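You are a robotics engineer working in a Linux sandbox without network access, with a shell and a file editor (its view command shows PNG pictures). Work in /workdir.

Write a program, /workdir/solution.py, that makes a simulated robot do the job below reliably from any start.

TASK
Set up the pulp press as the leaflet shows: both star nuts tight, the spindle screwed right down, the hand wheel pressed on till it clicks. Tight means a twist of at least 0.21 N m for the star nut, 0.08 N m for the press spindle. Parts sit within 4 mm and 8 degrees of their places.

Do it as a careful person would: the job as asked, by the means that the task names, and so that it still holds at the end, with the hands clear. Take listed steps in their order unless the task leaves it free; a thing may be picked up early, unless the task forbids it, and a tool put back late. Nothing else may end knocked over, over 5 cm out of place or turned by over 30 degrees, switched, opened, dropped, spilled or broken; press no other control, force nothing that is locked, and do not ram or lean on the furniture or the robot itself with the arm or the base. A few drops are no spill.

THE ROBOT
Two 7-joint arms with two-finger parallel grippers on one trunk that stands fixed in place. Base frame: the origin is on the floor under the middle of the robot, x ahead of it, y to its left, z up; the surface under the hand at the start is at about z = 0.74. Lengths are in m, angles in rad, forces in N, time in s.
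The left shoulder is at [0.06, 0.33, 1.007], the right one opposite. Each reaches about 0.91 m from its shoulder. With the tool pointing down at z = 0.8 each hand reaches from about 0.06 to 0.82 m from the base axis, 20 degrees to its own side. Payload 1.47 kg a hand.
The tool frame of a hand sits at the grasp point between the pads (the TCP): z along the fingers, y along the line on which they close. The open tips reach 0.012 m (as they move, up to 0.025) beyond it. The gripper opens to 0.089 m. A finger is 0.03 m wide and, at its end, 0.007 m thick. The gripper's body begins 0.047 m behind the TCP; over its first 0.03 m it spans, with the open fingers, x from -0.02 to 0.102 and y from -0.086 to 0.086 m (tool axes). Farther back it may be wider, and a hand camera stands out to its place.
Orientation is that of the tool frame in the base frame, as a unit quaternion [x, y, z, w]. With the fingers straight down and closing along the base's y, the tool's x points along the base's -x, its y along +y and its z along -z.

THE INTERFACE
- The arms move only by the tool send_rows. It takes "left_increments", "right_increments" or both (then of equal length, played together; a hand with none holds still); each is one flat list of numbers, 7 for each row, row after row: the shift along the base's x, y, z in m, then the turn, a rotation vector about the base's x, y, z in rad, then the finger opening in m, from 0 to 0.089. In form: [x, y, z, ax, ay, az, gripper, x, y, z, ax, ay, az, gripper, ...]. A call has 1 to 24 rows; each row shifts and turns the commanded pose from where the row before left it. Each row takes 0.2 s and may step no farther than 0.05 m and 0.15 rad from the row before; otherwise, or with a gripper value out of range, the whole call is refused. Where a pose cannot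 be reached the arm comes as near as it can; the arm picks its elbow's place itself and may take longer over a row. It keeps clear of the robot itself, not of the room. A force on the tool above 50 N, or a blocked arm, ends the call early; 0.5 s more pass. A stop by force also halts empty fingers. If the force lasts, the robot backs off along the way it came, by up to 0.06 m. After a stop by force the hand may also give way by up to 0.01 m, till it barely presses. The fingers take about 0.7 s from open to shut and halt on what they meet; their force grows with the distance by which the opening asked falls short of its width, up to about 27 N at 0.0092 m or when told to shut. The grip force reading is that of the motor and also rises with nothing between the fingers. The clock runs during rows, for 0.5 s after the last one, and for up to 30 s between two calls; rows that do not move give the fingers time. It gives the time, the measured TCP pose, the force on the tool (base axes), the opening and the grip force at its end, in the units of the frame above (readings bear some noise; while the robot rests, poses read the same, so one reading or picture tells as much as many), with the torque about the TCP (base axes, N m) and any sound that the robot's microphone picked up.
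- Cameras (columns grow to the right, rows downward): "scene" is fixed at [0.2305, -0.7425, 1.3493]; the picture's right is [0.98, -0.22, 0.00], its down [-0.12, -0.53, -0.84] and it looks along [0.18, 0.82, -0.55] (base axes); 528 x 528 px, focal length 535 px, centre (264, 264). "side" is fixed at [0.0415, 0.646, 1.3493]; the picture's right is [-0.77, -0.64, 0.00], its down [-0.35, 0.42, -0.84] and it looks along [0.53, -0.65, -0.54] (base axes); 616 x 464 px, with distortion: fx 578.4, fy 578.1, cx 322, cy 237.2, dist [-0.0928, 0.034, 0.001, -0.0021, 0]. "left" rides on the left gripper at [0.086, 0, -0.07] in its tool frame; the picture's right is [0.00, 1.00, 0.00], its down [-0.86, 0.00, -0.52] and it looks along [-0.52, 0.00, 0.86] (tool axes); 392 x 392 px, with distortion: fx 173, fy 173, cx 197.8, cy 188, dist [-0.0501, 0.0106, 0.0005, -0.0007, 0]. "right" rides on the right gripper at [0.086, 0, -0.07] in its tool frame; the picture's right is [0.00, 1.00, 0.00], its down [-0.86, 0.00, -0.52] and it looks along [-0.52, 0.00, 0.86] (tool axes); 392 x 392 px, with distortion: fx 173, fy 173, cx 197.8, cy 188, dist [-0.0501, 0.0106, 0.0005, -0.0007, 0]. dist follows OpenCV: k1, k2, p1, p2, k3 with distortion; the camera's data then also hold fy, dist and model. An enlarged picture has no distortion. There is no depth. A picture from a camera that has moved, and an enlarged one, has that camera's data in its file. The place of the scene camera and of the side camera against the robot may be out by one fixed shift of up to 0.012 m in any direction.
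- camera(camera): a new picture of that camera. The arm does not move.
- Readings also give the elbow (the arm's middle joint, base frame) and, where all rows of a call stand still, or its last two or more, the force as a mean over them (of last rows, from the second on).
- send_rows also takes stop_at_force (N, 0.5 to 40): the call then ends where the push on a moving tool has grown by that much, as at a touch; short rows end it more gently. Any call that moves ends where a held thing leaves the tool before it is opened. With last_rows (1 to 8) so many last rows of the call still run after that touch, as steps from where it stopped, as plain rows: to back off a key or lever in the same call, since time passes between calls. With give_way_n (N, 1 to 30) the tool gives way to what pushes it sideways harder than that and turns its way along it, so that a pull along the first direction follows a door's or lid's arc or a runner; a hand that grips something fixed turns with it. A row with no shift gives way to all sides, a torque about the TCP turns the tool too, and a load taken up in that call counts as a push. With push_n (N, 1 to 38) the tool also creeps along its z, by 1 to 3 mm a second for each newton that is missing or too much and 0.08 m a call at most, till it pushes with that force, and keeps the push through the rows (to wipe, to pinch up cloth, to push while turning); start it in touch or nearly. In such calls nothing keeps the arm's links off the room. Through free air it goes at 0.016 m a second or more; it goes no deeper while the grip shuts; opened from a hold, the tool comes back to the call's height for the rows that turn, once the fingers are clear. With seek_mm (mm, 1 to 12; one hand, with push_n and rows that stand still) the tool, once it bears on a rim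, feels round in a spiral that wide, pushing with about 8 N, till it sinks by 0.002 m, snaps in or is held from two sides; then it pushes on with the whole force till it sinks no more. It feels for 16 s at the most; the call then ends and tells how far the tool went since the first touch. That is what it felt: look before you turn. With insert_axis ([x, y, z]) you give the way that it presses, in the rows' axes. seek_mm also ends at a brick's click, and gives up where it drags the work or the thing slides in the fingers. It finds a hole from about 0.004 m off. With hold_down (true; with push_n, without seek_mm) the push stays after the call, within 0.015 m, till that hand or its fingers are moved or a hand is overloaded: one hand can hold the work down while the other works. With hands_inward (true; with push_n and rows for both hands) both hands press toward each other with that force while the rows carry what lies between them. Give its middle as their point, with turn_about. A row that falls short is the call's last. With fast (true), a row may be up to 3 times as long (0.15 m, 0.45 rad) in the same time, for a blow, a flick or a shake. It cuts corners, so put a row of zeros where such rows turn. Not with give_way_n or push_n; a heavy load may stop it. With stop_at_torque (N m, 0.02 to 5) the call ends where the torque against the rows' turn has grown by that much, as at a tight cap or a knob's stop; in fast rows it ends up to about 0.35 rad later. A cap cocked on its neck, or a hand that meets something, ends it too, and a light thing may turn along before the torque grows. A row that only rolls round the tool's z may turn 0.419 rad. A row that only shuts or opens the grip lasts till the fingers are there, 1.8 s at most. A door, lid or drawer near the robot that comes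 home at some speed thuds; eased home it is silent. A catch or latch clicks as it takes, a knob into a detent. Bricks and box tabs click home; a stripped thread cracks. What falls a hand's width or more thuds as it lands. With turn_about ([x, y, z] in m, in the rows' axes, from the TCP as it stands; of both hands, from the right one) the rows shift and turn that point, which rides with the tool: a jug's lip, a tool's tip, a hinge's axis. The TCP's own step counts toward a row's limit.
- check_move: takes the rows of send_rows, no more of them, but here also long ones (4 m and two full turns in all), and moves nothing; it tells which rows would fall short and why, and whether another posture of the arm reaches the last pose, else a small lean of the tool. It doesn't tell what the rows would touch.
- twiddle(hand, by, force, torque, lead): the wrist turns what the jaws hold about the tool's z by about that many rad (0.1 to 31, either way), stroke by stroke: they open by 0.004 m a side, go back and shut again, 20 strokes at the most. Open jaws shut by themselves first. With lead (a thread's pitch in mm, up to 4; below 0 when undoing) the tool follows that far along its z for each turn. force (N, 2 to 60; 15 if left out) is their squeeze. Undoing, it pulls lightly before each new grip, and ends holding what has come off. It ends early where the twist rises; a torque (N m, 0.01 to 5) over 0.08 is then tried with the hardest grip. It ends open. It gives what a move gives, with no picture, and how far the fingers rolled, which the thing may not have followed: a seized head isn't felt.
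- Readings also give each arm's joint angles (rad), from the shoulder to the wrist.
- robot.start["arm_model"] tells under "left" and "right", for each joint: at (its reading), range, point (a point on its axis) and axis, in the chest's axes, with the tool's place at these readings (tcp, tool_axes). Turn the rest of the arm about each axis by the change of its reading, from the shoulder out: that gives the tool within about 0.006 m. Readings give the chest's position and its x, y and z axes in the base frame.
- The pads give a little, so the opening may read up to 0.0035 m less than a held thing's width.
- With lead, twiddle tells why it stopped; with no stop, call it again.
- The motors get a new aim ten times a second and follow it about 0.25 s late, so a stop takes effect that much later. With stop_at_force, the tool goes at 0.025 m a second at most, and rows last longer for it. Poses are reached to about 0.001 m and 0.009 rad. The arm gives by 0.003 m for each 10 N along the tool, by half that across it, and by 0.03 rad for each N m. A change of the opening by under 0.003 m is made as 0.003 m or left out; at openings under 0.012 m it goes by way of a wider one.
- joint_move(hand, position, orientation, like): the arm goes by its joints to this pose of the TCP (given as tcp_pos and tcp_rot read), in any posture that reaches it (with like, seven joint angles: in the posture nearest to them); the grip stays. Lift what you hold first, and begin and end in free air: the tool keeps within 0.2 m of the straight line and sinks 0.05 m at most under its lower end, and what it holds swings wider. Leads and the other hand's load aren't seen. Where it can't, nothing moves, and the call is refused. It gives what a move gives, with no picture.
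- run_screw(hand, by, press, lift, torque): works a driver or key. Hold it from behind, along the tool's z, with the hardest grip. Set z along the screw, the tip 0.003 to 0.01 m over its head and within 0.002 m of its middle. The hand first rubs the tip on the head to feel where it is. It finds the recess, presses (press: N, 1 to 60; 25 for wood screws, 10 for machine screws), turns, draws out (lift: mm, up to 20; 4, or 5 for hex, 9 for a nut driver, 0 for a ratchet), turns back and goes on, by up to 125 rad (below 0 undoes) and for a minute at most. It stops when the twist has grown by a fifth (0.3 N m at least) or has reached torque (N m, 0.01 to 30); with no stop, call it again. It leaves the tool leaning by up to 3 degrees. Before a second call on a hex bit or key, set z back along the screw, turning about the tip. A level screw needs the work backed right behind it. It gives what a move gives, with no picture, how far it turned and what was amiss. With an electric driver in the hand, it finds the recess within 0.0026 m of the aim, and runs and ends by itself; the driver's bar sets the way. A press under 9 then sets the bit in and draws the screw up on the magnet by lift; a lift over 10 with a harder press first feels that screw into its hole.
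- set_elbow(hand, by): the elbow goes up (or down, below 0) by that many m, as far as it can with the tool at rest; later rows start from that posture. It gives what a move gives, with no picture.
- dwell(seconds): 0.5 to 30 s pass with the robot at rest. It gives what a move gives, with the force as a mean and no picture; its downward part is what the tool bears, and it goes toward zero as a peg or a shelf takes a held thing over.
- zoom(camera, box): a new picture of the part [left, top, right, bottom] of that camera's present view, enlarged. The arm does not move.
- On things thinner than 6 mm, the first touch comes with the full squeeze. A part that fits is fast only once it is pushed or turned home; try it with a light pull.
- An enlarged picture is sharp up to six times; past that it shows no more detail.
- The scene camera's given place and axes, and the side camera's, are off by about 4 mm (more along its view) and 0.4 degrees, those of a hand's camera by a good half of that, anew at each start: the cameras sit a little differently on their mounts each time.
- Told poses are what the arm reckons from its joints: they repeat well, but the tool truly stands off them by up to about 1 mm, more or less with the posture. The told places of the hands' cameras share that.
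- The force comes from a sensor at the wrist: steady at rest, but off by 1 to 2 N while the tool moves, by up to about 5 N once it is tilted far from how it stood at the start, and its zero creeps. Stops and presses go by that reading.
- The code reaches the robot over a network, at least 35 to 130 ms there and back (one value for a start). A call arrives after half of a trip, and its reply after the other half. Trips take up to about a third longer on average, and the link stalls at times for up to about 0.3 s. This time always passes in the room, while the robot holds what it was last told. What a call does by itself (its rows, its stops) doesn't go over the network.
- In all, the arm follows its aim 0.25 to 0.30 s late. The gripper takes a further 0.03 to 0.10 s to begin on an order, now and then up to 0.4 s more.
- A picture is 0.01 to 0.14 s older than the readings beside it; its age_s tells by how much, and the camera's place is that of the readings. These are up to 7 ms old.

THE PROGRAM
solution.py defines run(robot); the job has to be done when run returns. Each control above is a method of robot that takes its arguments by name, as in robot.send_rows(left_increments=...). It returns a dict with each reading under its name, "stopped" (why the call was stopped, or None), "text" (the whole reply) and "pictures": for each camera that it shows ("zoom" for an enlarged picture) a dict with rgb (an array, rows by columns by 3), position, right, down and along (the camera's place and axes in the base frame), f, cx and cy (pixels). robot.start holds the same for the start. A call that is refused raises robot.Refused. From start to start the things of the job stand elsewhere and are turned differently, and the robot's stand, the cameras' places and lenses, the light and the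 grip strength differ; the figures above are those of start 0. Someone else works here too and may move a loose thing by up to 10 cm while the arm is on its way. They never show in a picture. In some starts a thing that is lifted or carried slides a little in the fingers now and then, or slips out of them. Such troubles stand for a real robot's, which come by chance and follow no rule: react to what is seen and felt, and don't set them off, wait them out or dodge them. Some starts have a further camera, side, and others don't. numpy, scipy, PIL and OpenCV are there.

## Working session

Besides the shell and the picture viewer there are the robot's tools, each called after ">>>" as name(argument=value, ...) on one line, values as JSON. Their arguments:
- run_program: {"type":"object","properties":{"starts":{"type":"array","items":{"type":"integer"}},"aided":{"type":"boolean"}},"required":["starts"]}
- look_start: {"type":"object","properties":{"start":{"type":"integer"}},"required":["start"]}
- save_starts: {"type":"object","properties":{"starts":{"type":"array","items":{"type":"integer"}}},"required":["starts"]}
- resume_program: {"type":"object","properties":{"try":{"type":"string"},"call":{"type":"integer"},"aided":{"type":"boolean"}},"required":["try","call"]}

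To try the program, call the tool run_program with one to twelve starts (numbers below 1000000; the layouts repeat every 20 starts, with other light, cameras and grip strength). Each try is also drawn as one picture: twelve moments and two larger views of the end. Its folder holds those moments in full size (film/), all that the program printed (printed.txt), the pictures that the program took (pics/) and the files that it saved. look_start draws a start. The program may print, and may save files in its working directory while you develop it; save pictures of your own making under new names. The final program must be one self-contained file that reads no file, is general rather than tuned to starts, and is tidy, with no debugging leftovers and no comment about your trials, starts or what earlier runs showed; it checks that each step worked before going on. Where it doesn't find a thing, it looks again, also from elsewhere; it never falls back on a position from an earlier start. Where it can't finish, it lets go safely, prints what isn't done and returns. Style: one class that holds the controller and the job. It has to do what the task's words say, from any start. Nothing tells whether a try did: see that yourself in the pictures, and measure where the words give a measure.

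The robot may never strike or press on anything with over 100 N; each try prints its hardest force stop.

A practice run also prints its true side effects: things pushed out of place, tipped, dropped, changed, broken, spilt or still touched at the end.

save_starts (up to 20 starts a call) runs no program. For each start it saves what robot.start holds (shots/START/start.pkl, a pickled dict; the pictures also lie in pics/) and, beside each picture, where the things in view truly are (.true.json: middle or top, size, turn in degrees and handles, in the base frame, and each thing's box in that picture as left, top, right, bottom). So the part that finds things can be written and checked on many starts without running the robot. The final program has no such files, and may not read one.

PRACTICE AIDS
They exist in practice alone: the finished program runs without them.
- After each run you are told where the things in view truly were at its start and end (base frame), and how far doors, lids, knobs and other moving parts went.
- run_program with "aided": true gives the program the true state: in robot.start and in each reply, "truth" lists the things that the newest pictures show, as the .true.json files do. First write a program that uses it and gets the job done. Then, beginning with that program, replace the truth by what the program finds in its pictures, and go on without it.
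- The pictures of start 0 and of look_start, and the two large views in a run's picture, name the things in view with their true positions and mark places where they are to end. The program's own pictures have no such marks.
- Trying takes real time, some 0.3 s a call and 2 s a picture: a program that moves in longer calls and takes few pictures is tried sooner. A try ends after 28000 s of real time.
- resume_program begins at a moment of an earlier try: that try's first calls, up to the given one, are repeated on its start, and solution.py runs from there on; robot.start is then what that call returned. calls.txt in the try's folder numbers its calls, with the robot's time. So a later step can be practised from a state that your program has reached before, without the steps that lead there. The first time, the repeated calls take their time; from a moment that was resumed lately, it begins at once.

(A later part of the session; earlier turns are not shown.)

```bash
cd /workdir && sed -n 420,960p solution.py
```

```text
        for hand in HANDS:
            model, picture = start['arm_model'][hand], start['pictures'][hand]
            tool = pose(model['tcp'])
            tool[:3, :3] = np.transpose(model['tool_axes'])
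            axes = np.array(model['axis']) @ chest[:3, :3].T
            limits = np.array(model['range']) + np.outer([0.1, 0.1, 0.1, 0.1, 0.2, 0.1, 0.25], [1, -1])
            limits[3, 0] = 0.65
            self.arm[hand] = SimpleNamespace(at=np.array(model['at']), limits=limits, tool=chest @ tool,
                                             axes=axes / norm(axes, axis=1, keepdims=True),
                                             points=apply(chest, model['point']))
            self.optics[hand] = SimpleNamespace(mount=inv(self.tool(hand)) @ self.camera_pose(picture),
                                                focal=picture['f'], size=min(picture['rgb'].shape[:2]),
                                                centre=np.array([picture['cx'], picture['cy']]))

    # ------------------------------------------------------------ seeing

    def make_view(self, hand, rgb, camera, focal, centre, tool, opening):
        """A picture with its geometry, and a coarse copy with colours and edge directions."""
        image = np.log(cv2.GaussianBlur(rgb.astype(np.float32), (0, 0), 0.7) + 12)
        lens = np.array([[focal, 0, centre[0]], [0, focal, centre[1]], [0, 0, 1]])
        scale = min(1.0, 900 * (camera[2, 3] - TABLE - 0.03) / focal)
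        small = cv2.resize(image, None, fx=scale, fy=scale, interpolation=cv2.INTER_AREA)
        along_u, along_v = (cv2.Sobel(small, cv2.CV_32F, *order) / 8 for order in ((1, 0), (0, 1)))
        strength = np.sqrt((along_u ** 2 + along_v ** 2).sum(2))
        angle = np.arctan2(2 * (along_u * along_v).sum(2), (along_u ** 2 - along_v ** 2).sum(2))
        strength = strength ** 2 / (strength ** 2 + 0.05 ** 2)
        ridges = [np.uint8(255 * strength * np.maximum(-np.cos(angle - step * TURN / 12), 0) ** 2)
                  for step in range(12)]
        ridges = np.stack([cv2.blur(cv2.dilate(ridge, np.ones((3, 3))), (3, 3)) for ridge in ridges])
        colour = np.dstack([small[..., 0] - small[..., 1], small[..., 2] - small[..., 1], small.mean(2)])
        return SimpleNamespace(hand=hand, image=image, camera=camera, lens=lens, tool=tool, opening=opening,
                               scale=scale, ridges=ridges, colour=colour.astype(np.float16), tints={})

    def eye(self, view, error=None):
        """The camera's pose, corrected by what calibration has found."""
        error = self.camera_error[view.hand] if error is None else error
        return view.camera @ pose(error[:3], error[3:])

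    def project(self, view, points, error=None):
        image = apply(inv(self.eye(view, error)), points) @ view.lens.T
        return image[..., :2] / np.maximum(image[..., 2:], 1e-3)

    def coarse_pixels(self, view, points):
        """Rows and columns in the coarse copy, and which of them lie in the picture."""
        pixels = self.project(view, points) * view.scale
        last = np.array(view.colour.shape[1::-1]) - 1
        column, row = np.moveaxis(np.clip(pixels, 0, last).astype(int), -1, 0)
        return row, column, ((pixels >= 0) & (pixels <= last)).all(-1)

    def mask(self, views, apart):
        """Notes for each pixel of the coarse copies the top of the highest known solid that shows there."""
        solids = [apply(item.pose, points) for item in self.things if item is not apart for points in item.shape.skins]
        for view in views:
            view.cover = np.zeros(view.colour.shape[:2], np.float32)
            for points in sorted(solids, key=lambda solid: solid[:, 2].max()):
                pixels = np.clip(self.project(view, points) * view.scale, -9999, 9999).astype(np.int32)
                cv2.fillConvexPoly(view.cover, cv2.convexHull(pixels), float(points[:, 2].max()))

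    def open_pixels(self, view, points):
        """Rows and columns in the coarse copy, which of them lie open, and how much each counts."""
        row, column, inside = self.coarse_pixels(view, points)
        clear = inside & (view.cover[row, column] < points[..., 2] + 0.002)
        return row, column, clear, 0.85 * clear + 0.15 * inside

    def tint(self, view, name):
        """How well each pixel of the coarse copy agrees with a colour, from 0 to 255."""
        if name not in view.tints:
            middle, spread = COLOURS[name]
            stray = (view.colour - self.table_colour[view.hand] - middle) / spread
            view.tints[name] = np.uint8(255 / (1 + ((stray ** 2).sum(2) / 4) ** 2))
        return view.tints[name]

    def learn_table_colour(self, hand, views):
        patch = grid(np.arange(0.4, 0.62, 0.005), np.arange(-0.3, 0.3, 0.005), [TABLE])
        samples = []
        for view in views:
            row, column, inside = self.coarse_pixels(view, patch)
            samples.append(view.colour[row[inside], column[inside]])
        samples = np.concatenate(samples, dtype=float)
        blue = samples[:, 1] - samples[:, 0]
        self.table_colour[hand] = np.median(samples[blue > np.median(blue)], axis=0)

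    @staticmethod
    def outline(form, eye):
        """The edges of a shape that show from an eye point given in its frame."""
        edges = [form.edges]
        for flank in form.flanks:
            towards, radius, half = (eye - flank.middle)[:2], flank.half[0], flank.half[2]
            if norm(towards) > 2 * radius:
                for side in (-1, 1):
                    angle = np.arctan2(towards[1], towards[0]) + side * np.arccos(radius / norm(towards))
                    middle = flank.middle + radius * np.array([np.cos(angle), np.sin(angle), 0])
                    edges.append(line(middle - (0, 0, half), middle + (0, 0, half)))
        edges = np.concatenate(edges)
        return edges[~hidden(edges[:, 0], eye, form.solids)]

    def match(self, form, poses, views, heart_only=False):
        """How well the shape agrees with the pictures at each of many poses, from 0 to 1."""
        if len(poses) > 2000:
            return np.concatenate([self.match(form, some, views, heart_only) for some in np.array_split(poses, 8)])
        above = apply(inv(poses[0]), poses[0, :3, 3] + (0, 0, 0.5))
        edges = self.outline(form, above)
        edges = edges[::len(edges) // 60 + 1]
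        turns, places = np.swapaxes(poses[:, :3, :3], 1, 2), poses[:, None, :3, 3]
        groups = form.colours[:1] if heart_only else form.colours
        hearts = form.colours[0][1].mean(0) @ turns + places[:, 0]
        total, seen = np.zeros((2, len(groups) + 1, len(poses)))
        for view in views:
            near = np.flatnonzero(self.coarse_pixels(view, hearts)[2])
            for index, (name, points) in enumerate(groups):
                covered = hidden(points, above, form.solids)
                points = points if covered.all() else points[~covered]
                row, column, clear, count = self.open_pixels(view, points @ turns[near] + places[near])
                total[index, near] += (self.tint(view, name)[row, column] * clear).mean(1)
                seen[index, near] += count.mean(1)
            if not heart_only:
                points = edges[:, 0] @ turns[near] + places[near]
                row, column, clear, count = self.open_pixels(view, points)
                way = self.project(view, points + 1e-3 * edges[:, 1] @ turns[near]) - self.project(view, points)
                step = np.round(np.arctan2(way[..., 1], way[..., 0]) * 12 / np.pi).astype(int) % 12
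                total[-1, near] += (view.ridges[step, row, column] * clear).mean(1)
                seen[-1, near] += count.mean(1)
        scores = total / 255 / np.maximum(seen, 0.8)
        scores = scores[0] if heart_only else scores[-1] * (0.1 + 0.9 * scores[:-1].mean(0))
        return scores * self.likelihood(hearts)

    def likelihood(self, places):
        """How likely a part is at each place: less so far from the stand or far out."""
        stand = self.things[0].pose[:3, 3] if self.things else places
        beyond = np.maximum(norm((places - stand)[:, :2], axis=1) - 0.42, places[:, 0] - 0.7)
        return np.exp(-np.maximum(beyond, 0) / 0.15)

    def trace(self, view, form, place, reach, error, screens):
        """Looks across each edge of a shape for the nearest edge in the picture."""
        eye = self.eye(view, error)[:3, 3]
        edges = self.outline(form, apply(inv(place), eye))
        points = apply(place, edges[:, 0])
        pixels = self.project(view, points, error)
        way = self.project(view, apply(place, edges[:, 0] + 1e-4 * edges[:, 1]), error) - pixels
        way /= norm(way, axis=1, keepdims=True) + 1e-12
        size = np.median(apply(inv(self.eye(view, error)), points)[:, 2]) / view.lens[0, 0]
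        reach = np.clip(reach / abs(size), 2, 30)
        keep = ((pixels > 3) & (pixels < np.array(view.image.shape[1::-1]) - 3)).all(1)
        for where, solids in [(view.tool, gripper(view.opening)[:-4])] + screens:
            keep &= ~hidden(apply(inv(where), points), apply(inv(where), eye), solids)
        if keep.sum() < 8:
            return None
        pixels, way = pixels[keep], way[keep]
        across = way[:, ::-1] * (1, -1)
        steps = np.arange(-reach - 1.5, reach + 1.6, 0.5)
        profile = 0
        for aside in (-1.5, 0, 1.5):
            spots = (pixels + aside * way - 0.5)[:, None] + across[:, None] * steps[:, None]
            profile += cv2.remap(view.image, spots.astype(np.float32), None, cv2.INTER_CUBIC,
                                 borderMode=cv2.BORDER_REPLICATE) / 3
        slope = norm(profile[:, 2:] - profile[:, :-2], axis=2)
        before, middle, after = slope[:, :-2], slope[:, 1:-1], slope[:, 2:]
        peaks = np.where((middle >= before) & (middle >= after), middle, 0)
        best = np.arange(len(pixels)), (np.sqrt(peaks) * np.exp(-(steps[2:-2] / reach) ** 2)).argmax(1)
        bend = np.minimum((before - 2 * middle + after)[best], -1e-6)
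        offset = steps[2:-2][best[1]] + np.clip(0.25 * (before - after)[best] / bend, -0.5, 0.5)
        return SimpleNamespace(view=view, points=edges[keep, 0], found=pixels + across * offset[:, None],
                               across=across * size, blur=max(0.0003, 0.6 * size),
                               weight=np.clip((peaks[best] - 0.015) / 0.05, 0, 1))

    def fit(self, item, views, slack, axes=np.eye(4), reach=0.003, screens=(), calibrate=False):
        """Fits a thing's edges to the pictures. slack says how far it may be off in each of three
        shifts and three turns about the given axes. Gives the thing as seen, with the share of its
        edges that were found. With calibrate, the camera's own error is fitted as well."""
        hand, turn = views[0].hand, axes[:3, :3]
        spread = np.concatenate([slack, np.array([2, 2, 4, 4, 4, 4]) * 1e-3 * calibrate])
        free, values = np.flatnonzero(spread), np.concatenate([np.zeros(6), self.camera_error[hand] * calibrate])

        def placed(guess):
            moved = pose(turn=turn @ guess[3:6]) @ shifted(item.pose, -item.pose[:3, 3])
            return shifted(moved, item.pose[:3, 3] + turn @ guess[:3])

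        def misses(guess, traces):
            return np.concatenate([((self.project(t.view, apply(placed(guess), t.points),
                                                  guess[6:] if calibrate else None) - t.found) * t.across).sum(1)
                                   for t in traces])

        for window in np.geomspace(reach * 1.2, 0.0008, 7):
            traces = [self.trace(view, item.shape, placed(values), window, values[6:] if calibrate else None,
                                 list(screens)) for view in views]
            traces = [t for t in traces if t]
            if not traces:
                return thing(item.kind, item.pose, 0.0)
            miss = misses(values, traces)
            weight = np.concatenate([t.weight for t in traces])
            blur = np.concatenate([np.full(len(t.weight), t.blur) for t in traces])
            slopes = np.column_stack([(misses(values + 1e-5 * np.eye(12)[i], traces) - miss) / 1e-5 for i in free])
            step, prior = np.zeros(len(free)), 1 / spread[free] ** 2
            for _ in range(8):
                trust = weight / (1 + ((miss + slopes @ step) / np.maximum(blur, window / 4)) ** 2)
                weighted = slopes.T * trust / (3 * blur) ** 2
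                step = -np.linalg.solve(weighted @ slopes + np.diag(prior), weighted @ miss + prior * values[free])
            values[free] += step
        quality = np.mean(weight * (np.abs(miss + slopes @ step) < 1.5 * blur)) * min(1, len(miss) / 30)
        if calibrate:
            self.camera_error[hand] = values[6:]
        return thing(item.kind, placed(values), quality)

    def best_fit(self, kind, guesses, views, slack, **options):
        """Fits a thing from each of several poses; a later one has to come out clearly better."""
        best = None
        for guess in guesses:
            seen = self.fit(thing(kind, guess), views, slack, **options)
            if not best or seen.quality > best.quality + 0.05:
                best = seen
            if best.quality > 0.9:
                break
        return best

    def search(self, kind, views, low, high, rests, count):
        """Rough poses at which a kind of thing may lie between two corners of the table, best first."""
        cells = grid(np.arange(low[0], high[0], 0.003), np.arange(low[1], high[1], 0.003), [TABLE])
        found = []
        for rest in rests:
            form = looks(kind, rest)
            period = TURN if lies(rest) else form.period
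            rough = np.arange(0, period, TURN / 30) if period > 2 and kind != 'pan' else [0]
            fine = np.arange(0, period or 0.01, 0.05)
            heart = self.match(form, self.poses_at(cells, [0], rest), views, heart_only=True)
            order = np.argsort(-heart)[:30000 // len(rough)]
            likely = cells[order[heart[order] >= max(0.4 * heart.max(), 0.05)]]
            if not len(likely):
                continue
            scores = self.match(form, self.poses_at(likely, rough, rest), views).reshape(len(likely), -1).max(1)
            for _ in range(count):
                if scores.max() > 0.15:
                    cell = likely[scores.argmax()]
                    scores[norm(likely - cell, axis=1) < 0.015] = 0
                    poses = self.poses_at(cell + grid(*[np.linspace(-0.003, 0.003, 5)] * 2, [0]), fine, rest)
                    near = self.match(form, poses, views)
                    for _ in range(2 if lies(rest) else 1):
                        best = poses[near.argmax()]
                        found.append(thing(kind, best, near.max()))
                        near[poses[:, :3, 2] @ best[:3, 2] > 0] = 0
        return sorted(found, key=lambda item: -item.quality)

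    @staticmethod
    def poses_at(places, yaws, rest):
        poses = np.tile([spin(yaw) @ rest for yaw in yaws], (len(places), 1, 1, 1))
< truncated lines 245-273 >
...ppled=True):
        """Things of a kind in the pictures that are not known ones, the surest first."""
        self.mask(views, apart)
        rests = [*SHAPES[kind].rests, *(TOPPLED[kind].rests if toppled and kind in TOPPLED else [])]
        guesses = self.search(kind, views, low, high, rests, 2 * count + 4)
        guesses = [guess for guess in guesses if not self.taken(guess, apart)][:12]
        found = []
        for seen in sorted((self.confirm(guess, views, apart) for guess in guesses), key=lambda item: -item.quality):
            if all(norm((seen.pose - other.pose)[:2, 3]) > 0.02 for other in found):
                found.append(seen)
        return found[:count]

    def map_clutter(self, views):
        """For each cell of the table, how high something unknown may stand there: the space through
        which the bare table was seen is free."""
        levels = np.arange(TABLE + 0.005, 1.0, 0.01)
        cells = grid(*[np.arange(size) for size in MAP_SIZE]) * MAP_CELL + MAP_CORNER
        free = np.zeros((len(levels), len(cells)), bool)
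        for view in views:
            bare = cv2.erode(self.tint(view, 'table'), np.ones((3, 3))) > 127
            for layer, level in zip(free, levels):
                row, column, inside = self.coarse_pixels(view, np.insert(cells, 2, level, axis=1))
                layer |= inside & bare[row, column]
        height = 0.01 * np.cumprod(~free, axis=0).sum(0)
        known = cKDTree(np.concatenate([surface(item)[:, :2] for item in self.things]))
        height[known.query(cells, distance_upper_bound=0.015)[0] < 1] = 0
        self.clutter = height.reshape(MAP_SIZE)

    def clutter_at(self, points):
        cell = np.clip(np.round((points[..., :2] - MAP_CORNER) / MAP_CELL), 0, np.subtract(MAP_SIZE, 1)).astype(int)
        return self.clutter[cell[..., 0], cell[..., 1]]

    # ------------------------------------------------------------ moving

    def call(self, control, **arguments):
        try:
            reply = getattr(self.robot, control)(**arguments)
        except self.robot.Refused as refusal:
            raise Setback(f'{control} was refused: {refusal}') from None
        if 'left_tcp_pos' in reply:
            self.now = reply
        self.clicked |= re.search('heard:.*(snap|click)', reply['text']) is not None
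        return reply

    def tool(self, hand):
        return pose(self.now[hand + '_tcp_pos'], Rotation.from_quat(self.now[hand + '_tcp_rot']).as_rotvec())

    def width(self, hand):
        return self.now[hand + '_gripper_width']

    def forward(self, hand, angles):
        """The tool's poses and Jacobians for rows of joint angles."""
        arm = self.arm[hand]
        chain = np.tile(np.eye(4), (len(angles), 1, 1))
        axes, points = [], []
        for axis, point, change in zip(arm.axes, arm.points, (angles - arm.at).T):
            axes.append(chain[:, :3, :3] @ axis)
            points.append(chain[:, :3, :3] @ point + chain[:, :3, 3])
            link = np.tile(np.eye(4), (len(angles), 1, 1))
            link[:, :3, :3] = Rotation.from_rotvec(np.outer(change, axis)).as_matrix()
            link[:, :3, 3] = point - link[:, :3, :3] @ point
            chain = chain @ link
        chain = chain @ arm.tool
        axes, levers = np.stack(axes, 1), chain[:, None, :3, 3] - np.stack(points, 1)
        return chain, np.concatenate([np.cross(axes, levers), axes], 2).transpose(0, 2, 1)

    def joints(self, hand, goals):
        """Joint angles for tool poses with the elbow up, and how far each set stays inside the limits."""
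        goals, arm = np.reshape(goals, (-1, 4, 4)), self.arm[hand]
        wrist = goals[:, :3, 3] - 0.25 * goals[:, :3, 2] - arm.points[0]
        bearing, sense = np.arctan2(wrist[:, 1], wrist[:, 0]), arm.axes[0, 2]
        angles = np.tile([0, 0.1, 0, 1.9, 0, 1.2, 0], (len(goals), 1))
        angles[:, 0], angles[:, 6] = sense * bearing, sense * (bearing - yaw_of(goals)) - np.pi
        for _ in range(30):
            tools, slopes = self.forward(hand, angles)
            slopes[:, :, 2] = 0
            miss = np.hstack([(goals - tools)[:, :3, 3], turn_between(tools, goals)])
            if np.abs(miss).max() < 1e-4:
                break
            across = slopes.transpose(0, 2, 1)
            step = (across @ np.linalg.solve(slopes @ across + 1e-4 * np.eye(6), miss[..., None]))[..., 0]
            angles += step * np.minimum(1, 0.4 / (np.abs(step).max(1, keepdims=True) + 1e-9))
        angles[:, 4::2] = wrapped(angles[:, 4::2])
        margin = np.minimum(angles - arm.limits[:, 0], arm.limits[:, 1] - angles).min(1)
        return angles, np.where(np.abs(miss).max(1) < 1e-3, margin, -1)

    def send(self, hand, rows, **options):
        """Plays rows, and tells why they were stopped, if they were."""
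        for first in range(0, len(rows), 24):
            increments = {hand + '_increments': np.ravel(rows[first:first + 24]).tolist()}
            stopped = self.call('send_rows', **increments, **options)['stopped']
            if stopped:
                return stopped
        return None

    def rows_through(self, hand, path, step=0.04, turn=0.14):
        rows = []
        for start, end in zip(path, path[1:]):
            shift, twist = (end - start)[:3, 3], turn_between(start, end)
            count = int(max(norm(shift) / step, norm(twist) / turn)) + 1
            rows += [[*shift / count, *twist / count, self.opening[hand]]] * count
        return rows

    def glide(self, hand, goal, step=0.04, **options):
        return self.send(hand, self.rows_through(hand, [self.tool(hand), goal], step), **options)

    def arrived(self, hand, goal, stopped):
        tool = self.tool(hand)
        if stopped or norm((tool - goal)[:3, 3]) > 0.008 or norm(turn_between(tool, goal)) > 0.06:
            raise Setback(f'the {hand} hand did not get there ({stopped or "out of reach"})')

    def move(self, hand, goal, step=0.04, exact=False, **options):
        """Goes in a straight line, and makes up for what it fell short: with exact, however little."""
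        stopped = self.glide(hand, goal, step, **options)
        if not stopped and (exact or norm((self.tool(hand) - goal)[:3, 3]) > 0.004):
            stopped = self.glide(hand, goal, step)
        self.arrived(hand, goal, stopped)

    def jump(self, hand, goal):
        angles, margin = self.joints(hand, goal)
        if margin[0] < -0.05:
            raise Setback(f'the {hand} hand cannot reach {goal[:3, 3].round(2)}')
        reply = self.call('joint_move', hand=hand, position=goal[:3, 3].tolist(), like=angles[0].tolist(),
                          orientation=Rotation.from_matrix(goal[:3, :3]).as_quat().tolist())
        self.arrived(hand, goal, reply['stopped'])

    def grip(self, hand, opening):
        self.opening[hand] = min(opening, WIDE_OPEN)
        self.send(hand, [[0, 0, 0, 0, 0, 0, self.opening[hand]]])

    def raised(self, tools, load=np.zeros((0, 3)), spare=0.0):
        """Tool poses lifted till the hand, and a load given by its points, pass over everything."""
        top = max([TABLE + ROD_TOP] + [surface(item)[:, 2].max() for item in self.things if item.placed])
        lowest = (tools[..., 2, :3] @ np.vstack([HAND_POINTS, load]).T).min(-1) + tools[..., 2, 3]
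        lifted = tools.copy()
        lifted[..., 2, 3] += np.maximum(top + 0.02 + spare - lowest, 0)
        return lifted

    def rise(self, hand):
        """Takes the empty hand up to where it can travel, drawing it in where it must."""
        goal = self.raised(self.tool(hand), spare=0.035)
        inward = (self.arm[hand].points[0] - goal[:3, 3]) * (1, 1, 0)
        if goal[2, 3] - self.tool(hand)[2, 3] > 0.004:
            ways = np.array([shifted(goal, share * inward) for share in (0, 0.02, 0.05, 0.1)])
            self.glide(hand, ways[(self.joints(hand, ways)[1] > -0.1).argmax()])

    def park(self, hand):
        if hand not in self.parked:
            self.rise(hand)
            self.jump(hand, spin(np.pi, (0.25, 0.46 * SIDE[hand], 1.05)) @ DOWN)
            self.parked.add(hand)

    def travel(self, hand, goal, opening=WIDE_OPEN):
        """Brings the empty hand to a pose from above, with the other one out of the way."""
        self.park(HANDS[1 - HANDS.index(hand)])
        self.parked.discard(hand)
        self.rise(hand)
        ways = np.array([self.raised(goal, spare=spare) for spare in (0.035, 0.02, 0)])
        self.jump(hand, ways[(self.joints(hand, ways)[1] > 0).argmax()])
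        self.opening[hand] = min(opening, WIDE_OPEN)
        self.move(hand, goal, exact=True)

    def carry(self, hand, goal, load):
        """Brings a load to a pose from above, along the way that the joints would take."""
        start, end = self.raised(np.array([self.tool(hand), goal]), load)
        self.move(hand, start, 0.025)
        angles = self.joints(hand, [start, end])[0]
        path = self.forward(hand, np.linspace(*angles, int(np.abs(np.diff(angles, axis=0)).max() / 0.09) + 2))[0]
        path = [self.tool(hand), *self.raised(path[1:-1], load), end]
        stopped = self.send(hand, self.rows_through(hand, path))
        if not stopped and np.abs(self.now[hand + '_joint angles'] - angles[1]).max() > 0.35:
            self.jump(hand, end)
        self.arrived(hand, end, stopped)
        self.move(hand, goal, 0.025, exact=True)

    # ------------------------------------------------------------ planning

    @staticmethod
    def clearance(tools, solids, points):
        """How near the given solids of the hand come to the points, at each tool pose."""
        middles, halves = (np.array([solid[index] for solid in solids]) for index in (0, 1))
        low, high = (middles - halves).min(0) - 0.03, (middles + halves).max(0) + 0.03
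        gaps = np.full(len(tools), 0.03)
        for index, tool in enumerate(tools):
            local = (points - tool[:3, 3]) @ tool[:3, :3]
            local = local[((local > low) & (local < high)).all(1)]
            if len(local):
                outside = np.maximum(np.abs(local[:, None] - middles) - halves, 0)
                gaps[index] = min(0.03, np.sqrt((outside ** 2).sum(2).min()))
        return gaps

    def strain(self, hand, tools, opening, others, lifts):
        """What speaks against each tool pose; infinite where it cannot be. lifts: the same poses, raised."""
        margin = self.joints(hand, np.concatenate([tools, lifts]))[1].reshape(2, -1).min(0)
        lowest = (tools[:, 2, :3] @ HAND_POINTS[HAND_POINTS[:, 2] < -0.04].T).min(1) + tools[:, 2, 3]
        tips = (tools[:, 2, :3] @ grid([-0.008, 0.008], [-opening / 2, opening / 2], [tip_of(opening)]).T).min(1)
        able = (margin > 0) & (lowest > TABLE + 0.008) & (tips + tools[:, 2, 3] > TABLE)
        cost = np.full(len(tools), np.inf)
        if able.any():
            tools, solids = tools[able], gripper(opening)
            near = others[norm(others - tools[0, :3, 3], axis=1) < 0.4]
            gap = np.minimum(self.clearance(tools, solids[:4], near), self.clearance(tools, solids[4:], near) - 0.002)
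            points = HAND_POINTS @ np.swapaxes(tools[:, :3, :3], 1, 2) + tools[:, None, :3, 3]
            height = points[..., 2] - TABLE
            crowding = ((self.clutter_at(points) > height) * np.exp(-height / 0.07)).mean(1)
            shunned = sum(3 * (norm(turn_between(tools, tool), axis=1) < 0.3) for side, tool in self.shunned
                          if side == hand and norm((tool - tools[0])[:3, 3]) < 0.05)
            astray = np.maximum(-SIDE[hand] * tools[:, 1, 3] - 0.05, 0)
            cost[able] = (np.where(gap > 0.001, 6 * np.exp(-gap / 0.003), np.inf) + 40 * crowding + shunned + 8 * astray
                          + 4 * np.arccos(np.clip(-tools[:, 2, 2], -1, 1)) ** 2 + np.exp(-margin[able] / 0.15))
        return cost

    def obstacles(self, *apart):
        return np.concatenate([surface(item) for item in self.things if not any(item is own for own in apart)])

    @staticmethod
    def pinch(point, yaw, tilt, width, depth=0.0, roll=0.0):
        """A tool pose, tilted about the closing line, whose pads reach that far beyond a point."""
        aside = np.clip(0.012 * np.sin(tilt), -0.006, 0.006)
        tool = spin(yaw, point) @ pose(turn=(roll, 0, 0)) @ pose(turn=(0, tilt, 0)) @ DOWN
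        return tool @ pose((aside, 0, depth - tip_of(width)))

    def upright_grasps(self, item, sites):
        hold = HOLDS[item.kind]
        return np.array([item.pose @ self.pinch((x, y, hold.reach + 0.009 * abs(np.sin(tilt))), yaw, tilt, hold.width)
                         for tilt in TILTS for x, y, yaw in sites])

    def crosswise_grasps(self, item):
        """Grasps across a lying part."""
        hold = HOLDS[item.kind]
        axis, point = item.pose[:3, 2], apply(item.pose, (0, 0, hold.waist))
        yaw = np.arctan2(axis[1], axis[0])
        tools = []
        for flip, tilt, roll in grid([0, np.pi], np.linspace(-0.8, 0.8, 9), [0, -0.2, 0.2]):
            room = hold.width / 2 - 0.002 - 0.009 * abs(np.sin(tilt)) - (hold.width / 2 + 0.007) * abs(roll)
            if room > 0.001:
                tools.append(self.pinch(point, yaw + flip, tilt, hold.width, min(room / np.cos(tilt), 0.01), roll))
        return np.array(tools)

    def grasps(self, item):
        """Tool poses at which a part can be taken."""
        return self.crosswise_grasps(item) if lies(item.pose) else self.upright_grasps(item, HOLDS[item.kind].sites)

    @staticmethod
    def face_grasps(item):
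        """Grasps of a lying spindle by the two faces of its collar, which need no room beside it."""
        back = 0.0072 + tip_of(COLLAR)
        choices = grid(np.arange(36) * TURN / 36, np.linspace(-0.008, 0.008, 5), [0, np.pi])
        tools = np.array([item.pose @ spin(angle) @ pose((aside, -back, 0), (-np.pi / 2, 0, 0)) @ spin(flip)
                          for angle, aside, flip in choices])
        return tools[tools[:, 2, 2] < -0.75]

    def plan(self, item, grasps, width, seats, sight, prices=0):
        """The cheapest way to take a part by one of the grasps and to bring it to one of the seats."""
        others, own = self.obstacles(item), surface(item)
        body = self.clearance(grasps, gripper(WIDE_OPEN)[6:], own) > 0.003
        loads = [apply(inv(grasp), own[::5]) for grasp in grasps]
        lifts = np.array([self.raised(grasp, load) for grasp, load in zip(grasps, loads)])
        picks = []
        for hand in HANDS:
            for play, price in ((0.016, 0), (0.008, 1)):
                opening = min(width + play, WIDE_OPEN)
                costs = self.strain(hand, grasps, opening, others, lifts) + price
                picks += [(cost, index, hand, opening) for index, cost in enumerate(costs)
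                          if np.isfinite(cost) and body[index]]
        best, judged = None, set()
        for cost, index, hand, opening in sorted(picks):
            if best and cost >= best.cost:
                break
```

```bash
cd /workdir && sed -n 960,1260p solution.py
```

```text
                break
            tools = seats @ inv(item.pose) @ grasps[index]
            sameness = (hand, np.sort(tools[:, :3, 2:].round(4), axis=0).tobytes(),
                        np.sort(tools[:, 0, 0].round(3)).tobytes())
            if sameness in judged:
                continue
            above = self.raised(shifted(tools, (0, 0, sight)), loads[index])
            judged.add(sameness)
            costs = self.strain(hand, tools, min(width + 0.01, WIDE_OPEN), others, above) + prices
            if np.isfinite(costs.min()) and (not best or cost + costs.min() < best.cost):
                best = SimpleNamespace(cost=cost + costs.min(), hand=hand, opening=opening, width=width,
                                       held=inv(grasps[index]) @ item.pose, seat=seats[costs.argmin()])
        return best

    def free_seats(self, item, place):
        """Poses of a part, leaning as in the given one, at an open spot that both hands reach."""
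        cells = grid(np.arange(0.3, 0.66, 0.01), np.arange(-0.3, 0.3, 0.01))
        busy = np.vstack([self.obstacles(item)[:, :2], np.argwhere(self.clutter > 0) * MAP_CELL + MAP_CORNER])
        reach = np.max([norm(cells - arm.points[0, :2], axis=1) for arm in self.arm.values()], axis=0)
        room = np.minimum(cKDTree(busy).query(cells)[0], 0.09) - 0.1 * np.maximum(reach, 0.6)
        room -= 0.01 * norm(cells - item.pose[:2, 3], axis=1)
        points = apply(place, item.shape.skin)
        middle = (*(points.min(0) + points.max(0))[:2] / 2, points[:, 2].min())
        return np.array([spin(yaw, (*cells[room.argmax()], TABLE)) @ shifted(place, np.negative(middle))
                         for yaw in np.arange(12) * TURN / 12])

    def plan_strokes(self, item, top, travel):
        """The hand, and its poses along the longest arc over which it can turn a part down from its top pose."""
        others, hold, best = self.obstacles(item), HOLDS[item.kind], None
        yaws = -np.arange(72) * TURN / 72
        for tilt in (0, 0.12, -0.12, 0.24, -0.24, 0.36, -0.36):
            point = top[:3, 3] + (0, 0, hold.reach + 0.009 * abs(np.sin(tilt)))
            tools = np.array([self.pinch(point, yaw, tilt, hold.width) for yaw in yaws])
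            lowest, lifts = shifted(tools, (0, 0, -travel)), self.raised(tools)
            for hand in HANDS:
                cost = self.strain(hand, lowest, hold.width + 0.012, others, lifts)
                for first in np.flatnonzero((cost < 3) & ~(np.roll(cost, 1) < 3)):
                    count = min((np.roll(cost, -first) < 3).argmin(), 37 if tilt else 62)
                    worth = count * (0.5 if tilt else 1) - 20 * abs(tilt)
                    if count > 10 and (not best or worth > best[0]):
                        best = worth, hand, np.roll(tools, -first, axis=0)[:count]
            if best and best[0] > 20:
                break
        if not best:
            raise Setback(f'there is no room to turn the {item.kind}')
        return best[1:]

    # ------------------------------------------------------------ looking about

    @staticmethod
    def camera_pose(picture):
        matrix = pose(picture['position'])
        matrix[:3, :3] = np.column_stack([picture['right'], picture['down'], picture['along']])
        return matrix

    def snap(self, hand, box):
        picture = self.call('zoom', camera=hand, box=[float(edge) for edge in box])['pictures']['zoom']
        return self.make_view(hand, picture['rgb'], self.camera_pose(picture), picture['f'],
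                              (picture['cx'], picture['cy']), self.tool(hand), self.width(hand))

    def look(self, hand, points, border=0.01):
        """An enlarged picture that takes in the points."""
        optics = self.optics[hand]
        local = apply(inv(self.tool(hand) @ optics.mount), points)
        depth = np.maximum(local[:, 2:], 0.02)
        pixels = optics.centre + optics.focal * local[:, :2] / depth
        low = np.clip((pixels - optics.focal * border / depth).min(0), 0, optics.size)
        high = np.clip((pixels + optics.focal * border / depth).max(0), 0, optics.size)
        half = np.clip((high - low).max() / 2, optics.size / 12, optics.size / 2)
        middle = np.clip((low + high) / 2, half, optics.size - half)
        return self.snap(hand, [*middle - half, *middle + half])

    def lookout(self, hand, point, roll, height):
        """An upright tool pose as nearly over a point as the arm comes, with the wrist rolled so far."""
        shoulder = self.arm[hand].points[0, :2]
        away = point[:2] - shoulder
        place = shoulder + away * np.clip(norm(away), 0.26, 0.63) / norm(away)
        return spin(np.arctan2(away[1], away[0]) + np.pi + roll, (*place, height)) @ DOWN

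    def survey(self, hand, shift=0.0):
        """Pictures of the hand's half of the table."""
        views, size = [], self.optics[hand].size
        for x, y in ((0.36, 0.30), (0.56, 0.30), (0.58, 0.10), (0.40, 0.08)):
            self.travel(hand, spin(-SIDE[hand] * np.pi / 2, (x + shift, SIDE[hand] * (y + shift), 1.04)) @ DOWN)
            views += [self.snap(hand, np.array(box) * size) for box in ((0, 0, 0.56, 0.56), (0.44, 0, 1, 0.56))]
        self.learn_table_colour(hand, views)
        return views

    def calibrate(self, hand, stand):
        """Looks at the stand from all round, to learn how the camera sits and where the stand is."""
        views = []
        for roll, height in ((-2.4, 1.0), (-0.8, 0.97), (0.8, 1.0), (2.4, 0.97)):
            self.travel(hand, self.lookout(hand, stand.pose[:3, 3], roll, height))
            views.append(self.look(hand, surface(stand)))
        trials = []
        for along, nod in grid([0, -0.004, 0.004], [0, -0.005, 0.005]):
            self.camera_error[hand] = np.array([0, 0, along, nod, 0, 0])
            seen = self.fit(stand, views, (0.01, 0.01, 0, 0, 0, 0.1), reach=0.004, calibrate=True)
            trials.append((seen.quality, seen.pose, self.camera_error[hand]))
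        quality, stand.pose, self.camera_error[hand] = max(trials, key=lambda trial: trial[0])
        if quality < 0.45:
            raise Setback('the stand is not where it seemed to be')
        return views

    def take_stock(self, shift):
        """Finds the stand, the parts and all else that stands on the table."""
        views = self.survey('right', shift) + self.survey('left', shift)
        self.things = []
        self.things = self.find('stand', views, *WORK_AREA)
        if not self.things:
            raise Setback('the stand is not to be seen')
        for hand in HANDS:
            views += self.calibrate(hand, self.things[0])
        for kind, count in STOCK.items():
            self.things += filter(plausible, self.find(kind, views, *WORK_AREA, count, toppled=False))
        self.map_clutter(views)

    def search_table(self, kind, shift):
        """Goes over the whole table again for a part that is missing."""
        for side in HANDS if kind in ('cup', 'pan', 'basket', 'plate') else HANDS[::-1]:
            found = self.find(kind, self.survey(side, shift), *WORK_AREA)
            if found and plausible(found[0]):
                self.things += found
                return found[0]
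        self.ghosts = []
        raise Setback(f'the {kind} is not to be seen')

    def recheck(self, item, views, span):
        """Brings a loose part's pose up to date if the pictures show it within that span."""
        middle = item.pose[:2, 3]
        seen = self.find(item.kind, views, middle - span, middle + span, apart=item)
        seen = max(seen + [self.confirm(item, views, item)], key=lambda other: other.quality)
        if seen.quality > seen.shape.sure:
            if norm((seen.pose - item.pose)[:3, 3]) > 0.006:
                item.placed, item.turned = False, 0.0
            item.pose, item.shape = seen.pose, seen.shape
        return seen.quality > seen.shape.sure

    def look_round(self, item, span):
        """Pictures of a thing, and of that span about it, from two sides."""
        middle = item.pose[:3, 3]
        hand, views = 'left' if middle[1] > 0 else 'right', []
        for roll in next(self.sides):
            self.travel(hand, self.lookout(hand, middle, roll, max(0.97 + 0.4 * span, middle[2] + 0.08)))
            views.append(self.look(hand, surface(item), span))
        return views

    def inspect(self, item):
        """Looks closely at a loose part from two sides, and round about it if it has gone."""
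        for span in (0.02, 0.13, 0.02):
            if self.recheck(item, self.look_round(item, span), span):
                if span < 0.1:
                    return
            elif span > 0.1:
                break
        self.ghosts.append(item)
        self.things = [other for other in self.things if other is not item]
        raise Setback(f'the {item.kind} is not where it seemed to be')

    def review(self):
        """Looks whether the press has been shifted, and lets what is on it follow."""
        stand, everything = self.things[0], self.things
        views, middle = self.look_round(stand, 0.08), stand.pose[:2, 3]
        self.things = [item for item in everything if not item.placed]
        guesses = [seen.pose for seen in self.find('stand', views, middle - 0.13, middle + 0.13, apart=stand)]
        self.things = everything
        seen = self.best_fit('stand', [stand.pose] + guesses, views, (0.003, 0.003, 0, 0, 0, 0.03))
        if seen.quality > 0.4:
            change = seen.pose @ inv(stand.pose)
            for item in self.things:
                if item.placed or item is stand:
                    item.pose = change @ item.pose

    def host(self, step):
        """The thing that a part goes onto."""
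        if step.host == 'rods':
            return thing('rods', self.things[0].pose)
        return next(item for item in self.things if item.kind == step.host and (item.placed or item is self.things[0]))

    @staticmethod
    def seat_on(host, step):
        return spin(yaw_of(host.pose), host.pose[:3, 3]) @ pose(step.seat)

    # ------------------------------------------------------------ taking and setting down

    def check_hold(self, plan):
        """Makes sure that the part is in the fingers. One that was lost on the way is sought below them."""
        if abs(self.width(plan.hand) - plan.width) > 0.003:
            if self.load:
                carried = (self.tool(plan.hand) @ plan.held - self.load.home)[:3, 3] * (1, 1, 0)
                self.load.item.pose = shifted(self.load.home, carried * (norm(carried) > 0.03))
            self.load = None
            raise Setback(f'the {plan.hand} hand does not hold the part')

    def last_look(self, hand, item):
        """Makes sure that a part is still there, and corrects its place."""
        slack = (0.001, 0.001, 0.0005, 0.02, 0.02, 0.03) if lies(item.pose) else (0.003, 0.003, 0, 0, 0, 0.1)
        guesses = [item.pose] if lies(item.pose) else hereabouts(item.pose)
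        if item.kind == 'nut':
            guesses += [item.pose @ spin(turn) for turn in (-0.3, 0.3)]
        seen = self.best_fit(item.kind, guesses, [self.look(hand, surface(item))], slack, screens=self.screens(item))
        shift = (seen.pose - item.pose)[:3, 3]
        if seen.quality < 0.45 or norm(shift) > 0.008:
            raise Setback(f'the {item.kind} has moved')
        item.pose = seen.pose if lies(item.pose) or item.shape.period > 2 else shifted(item.pose, shift)

    def pick(self, item, plan):
        """Takes a part as planned, after a last look at it, and lifts it clear."""
        hand, grasp = plan.hand, item.pose @ inv(plan.held)
        self.shunned.append((hand, grasp))
        self.travel(hand, shifted(grasp, (0, 0, max(0.06, 0.88 - grasp[2, 3]))), plan.opening)
        self.last_look(hand, item)
        grasp = item.pose @ inv(plan.held)
        self.move(hand, shifted(grasp, (0, 0, 0.05)))
        self.move(hand, grasp, 0.005, exact=True, stop_at_force=10)
        plan.held = inv(self.tool(hand)) @ item.pose
        plan.held[1, 3] = (inv(grasp) @ item.pose)[1, 3]
        self.grip(hand, max(plan.width - SQUEEZE, 0))
        self.check_hold(plan)
        self.shunned.pop()
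        self.load = SimpleNamespace(item=item, plan=plan, home=item.pose)
        self.move(hand, shifted(self.tool(hand), (0, 0, 0.04)), 0.01)
        self.check_hold(plan)

    def bring(self, item, plan, place):
        self.carry(plan.hand, place @ inv(plan.held), apply(plan.held, item.shape.skin))
        self.check_hold(plan)

    def doubt(self, matter, complaint):
        """A poor picture is a setback. Where it stays poor after fresh looks, touch has to decide."""
        self.doubts.append(matter)
        if self.doubts.count(matter) < 3:
            raise Setback(complaint)

    def see_load(self, item, plan):
        """Measures how the part sits in the fingers, where it may have slid or swung."""
        tool = self.tool(plan.hand)
        believed, axes = tool @ plan.held, spin(yaw_of(tool))
        hinge = axes[:3, 1] @ believed[:3, :3]
        guesses = [shifted(believed, (0, 0, -slide)) @ pose(turn=hinge * swing)
                   for slide in (0, -0.003, 0.003, 0.006, 0.009, 0.012)
                   for swing in ((0, 0.12, -0.12) if item.kind == 'spindle' else (0,))]
        seen = self.best_fit(item.kind, guesses, [self.look(plan.hand, apply(believed, item.shape.skin))],
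                             (0.0015, 0.0005, 0.003, 0.01, 0.06, 0.01), axes=axes, reach=0.002)
        if seen.quality < (0.7 if item.kind == 'beam' else 0.5):
            self.doubt('load', f'the {item.kind} does not sit in the fingers as it should')
        if seen.quality > 0.4:
            plan.held = inv(tool) @ seen.pose

    def landmarks(self, step):
        """The edges of the host by which a seat is measured."""
        host = self.host(step)
        points = apply(host.pose, host.shape.edges[:, 0])
        span = 0.1 if step.kind in ('pan', 'beam') else 0.06
        return points[norm((points - self.seat_on(host, step)[:3, 3])[:, :2], axis=1) < span]

    def vantage(self, item, plan, step):
        """Where to hold a part over its seat, or a little beside it, so that it hides least of the host."""
        above, points = shifted(plan.seat, (0, 0, step.sight)), self.landmarks(step)
        if apply(above, item.shape.skin)[:, 2].min() < TABLE + ROD_TOP + 0.012:
            return above
        shifts = np.vstack([(0, 0, 0), dots(0.025, 0), dots(0.05, 0)])
        places = np.array([shifted(above, shift) for shift in shifts])
        tools = places @ inv(plan.held)
        costs = self.strain(plan.hand, tools, plan.width, self.obstacles(item), tools) + 40 * norm(shifts, axis=1)
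        for index, (place, tool) in enumerate(zip(places, tools)):
            camera = tool @ self.optics[plan.hand].mount
            local = apply(inv(camera), points)
            shown = (np.abs(local[:, :2]) < local[:, 2:]).all(1)
            for where, solids in ((place, item.shape.solids), (tool, gripper(plan.width)[:-4])):
                shown &= ~hidden(apply(inv(where), points), apply(inv(where), camera[:3, 3]), solids)
            costs[index] -= 8 * shown.mean()
        return places[costs.argmin()]

    def see_seat(self, item, plan, step):
        """Measures where the part has to go, with the camera that also sees the part. The play in
        the stack is used to keep it on the press's axis."""
        host = self.host(step)
        screens = self.screens(item, host) + [(self.tool(plan.hand) @ plan.held, item.shape.solids)]
        seen = self.best_fit(host.kind, hereabouts(host.pose), [self.look(plan.hand, self.landmarks(step), 0.015)],
                             (0.0015, 0.0015, 0, 0, 0, 0.01), screens=screens[step.host == 'rods':])
        if seen.quality < 0.35:
            self.doubt('seat', f'the seat of the {item.kind} is not where it was')
            seen = host
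        seat = self.seat_on(seen, step)
        if host.kind == 'stand':
            self.press_axis[plan.hand] = seen.pose[:2, 3]
        elif host.kind in ('pan', 'basket') and plan.hand in self.press_axis:
            stray = self.press_axis[plan.hand] - seat[:2, 3]
            seat[:2, 3] += stray * PLAY / max(norm(stray), PLAY)
        return seat @ spin(yaw_of(plan.seat) - yaw_of(host.pose))

    def stir(self, hand):
        """Sinks a little on a small spiral, so that a load that has caught on an edge slips past it."""
        share = np.linspace(0, 1, 25)
        radius, angle = 0.002 * np.sqrt(np.abs(np.sin(np.pi * share))), 3 * TURN * share
        path = np.column_stack([radius * np.cos(angle), radius * np.sin(angle), -0.006 * np.minimum(2 * share, 1)])
        self.send(hand, [[*shift, 0, 0, 0, self.opening[hand]] for shift in np.diff(path, axis=0)])

    def lower(self, plan, seat, entry, ledges=()):
        """Lowers the load till it bears on something and sinks no more; tells how high it then is over its seat."""
```

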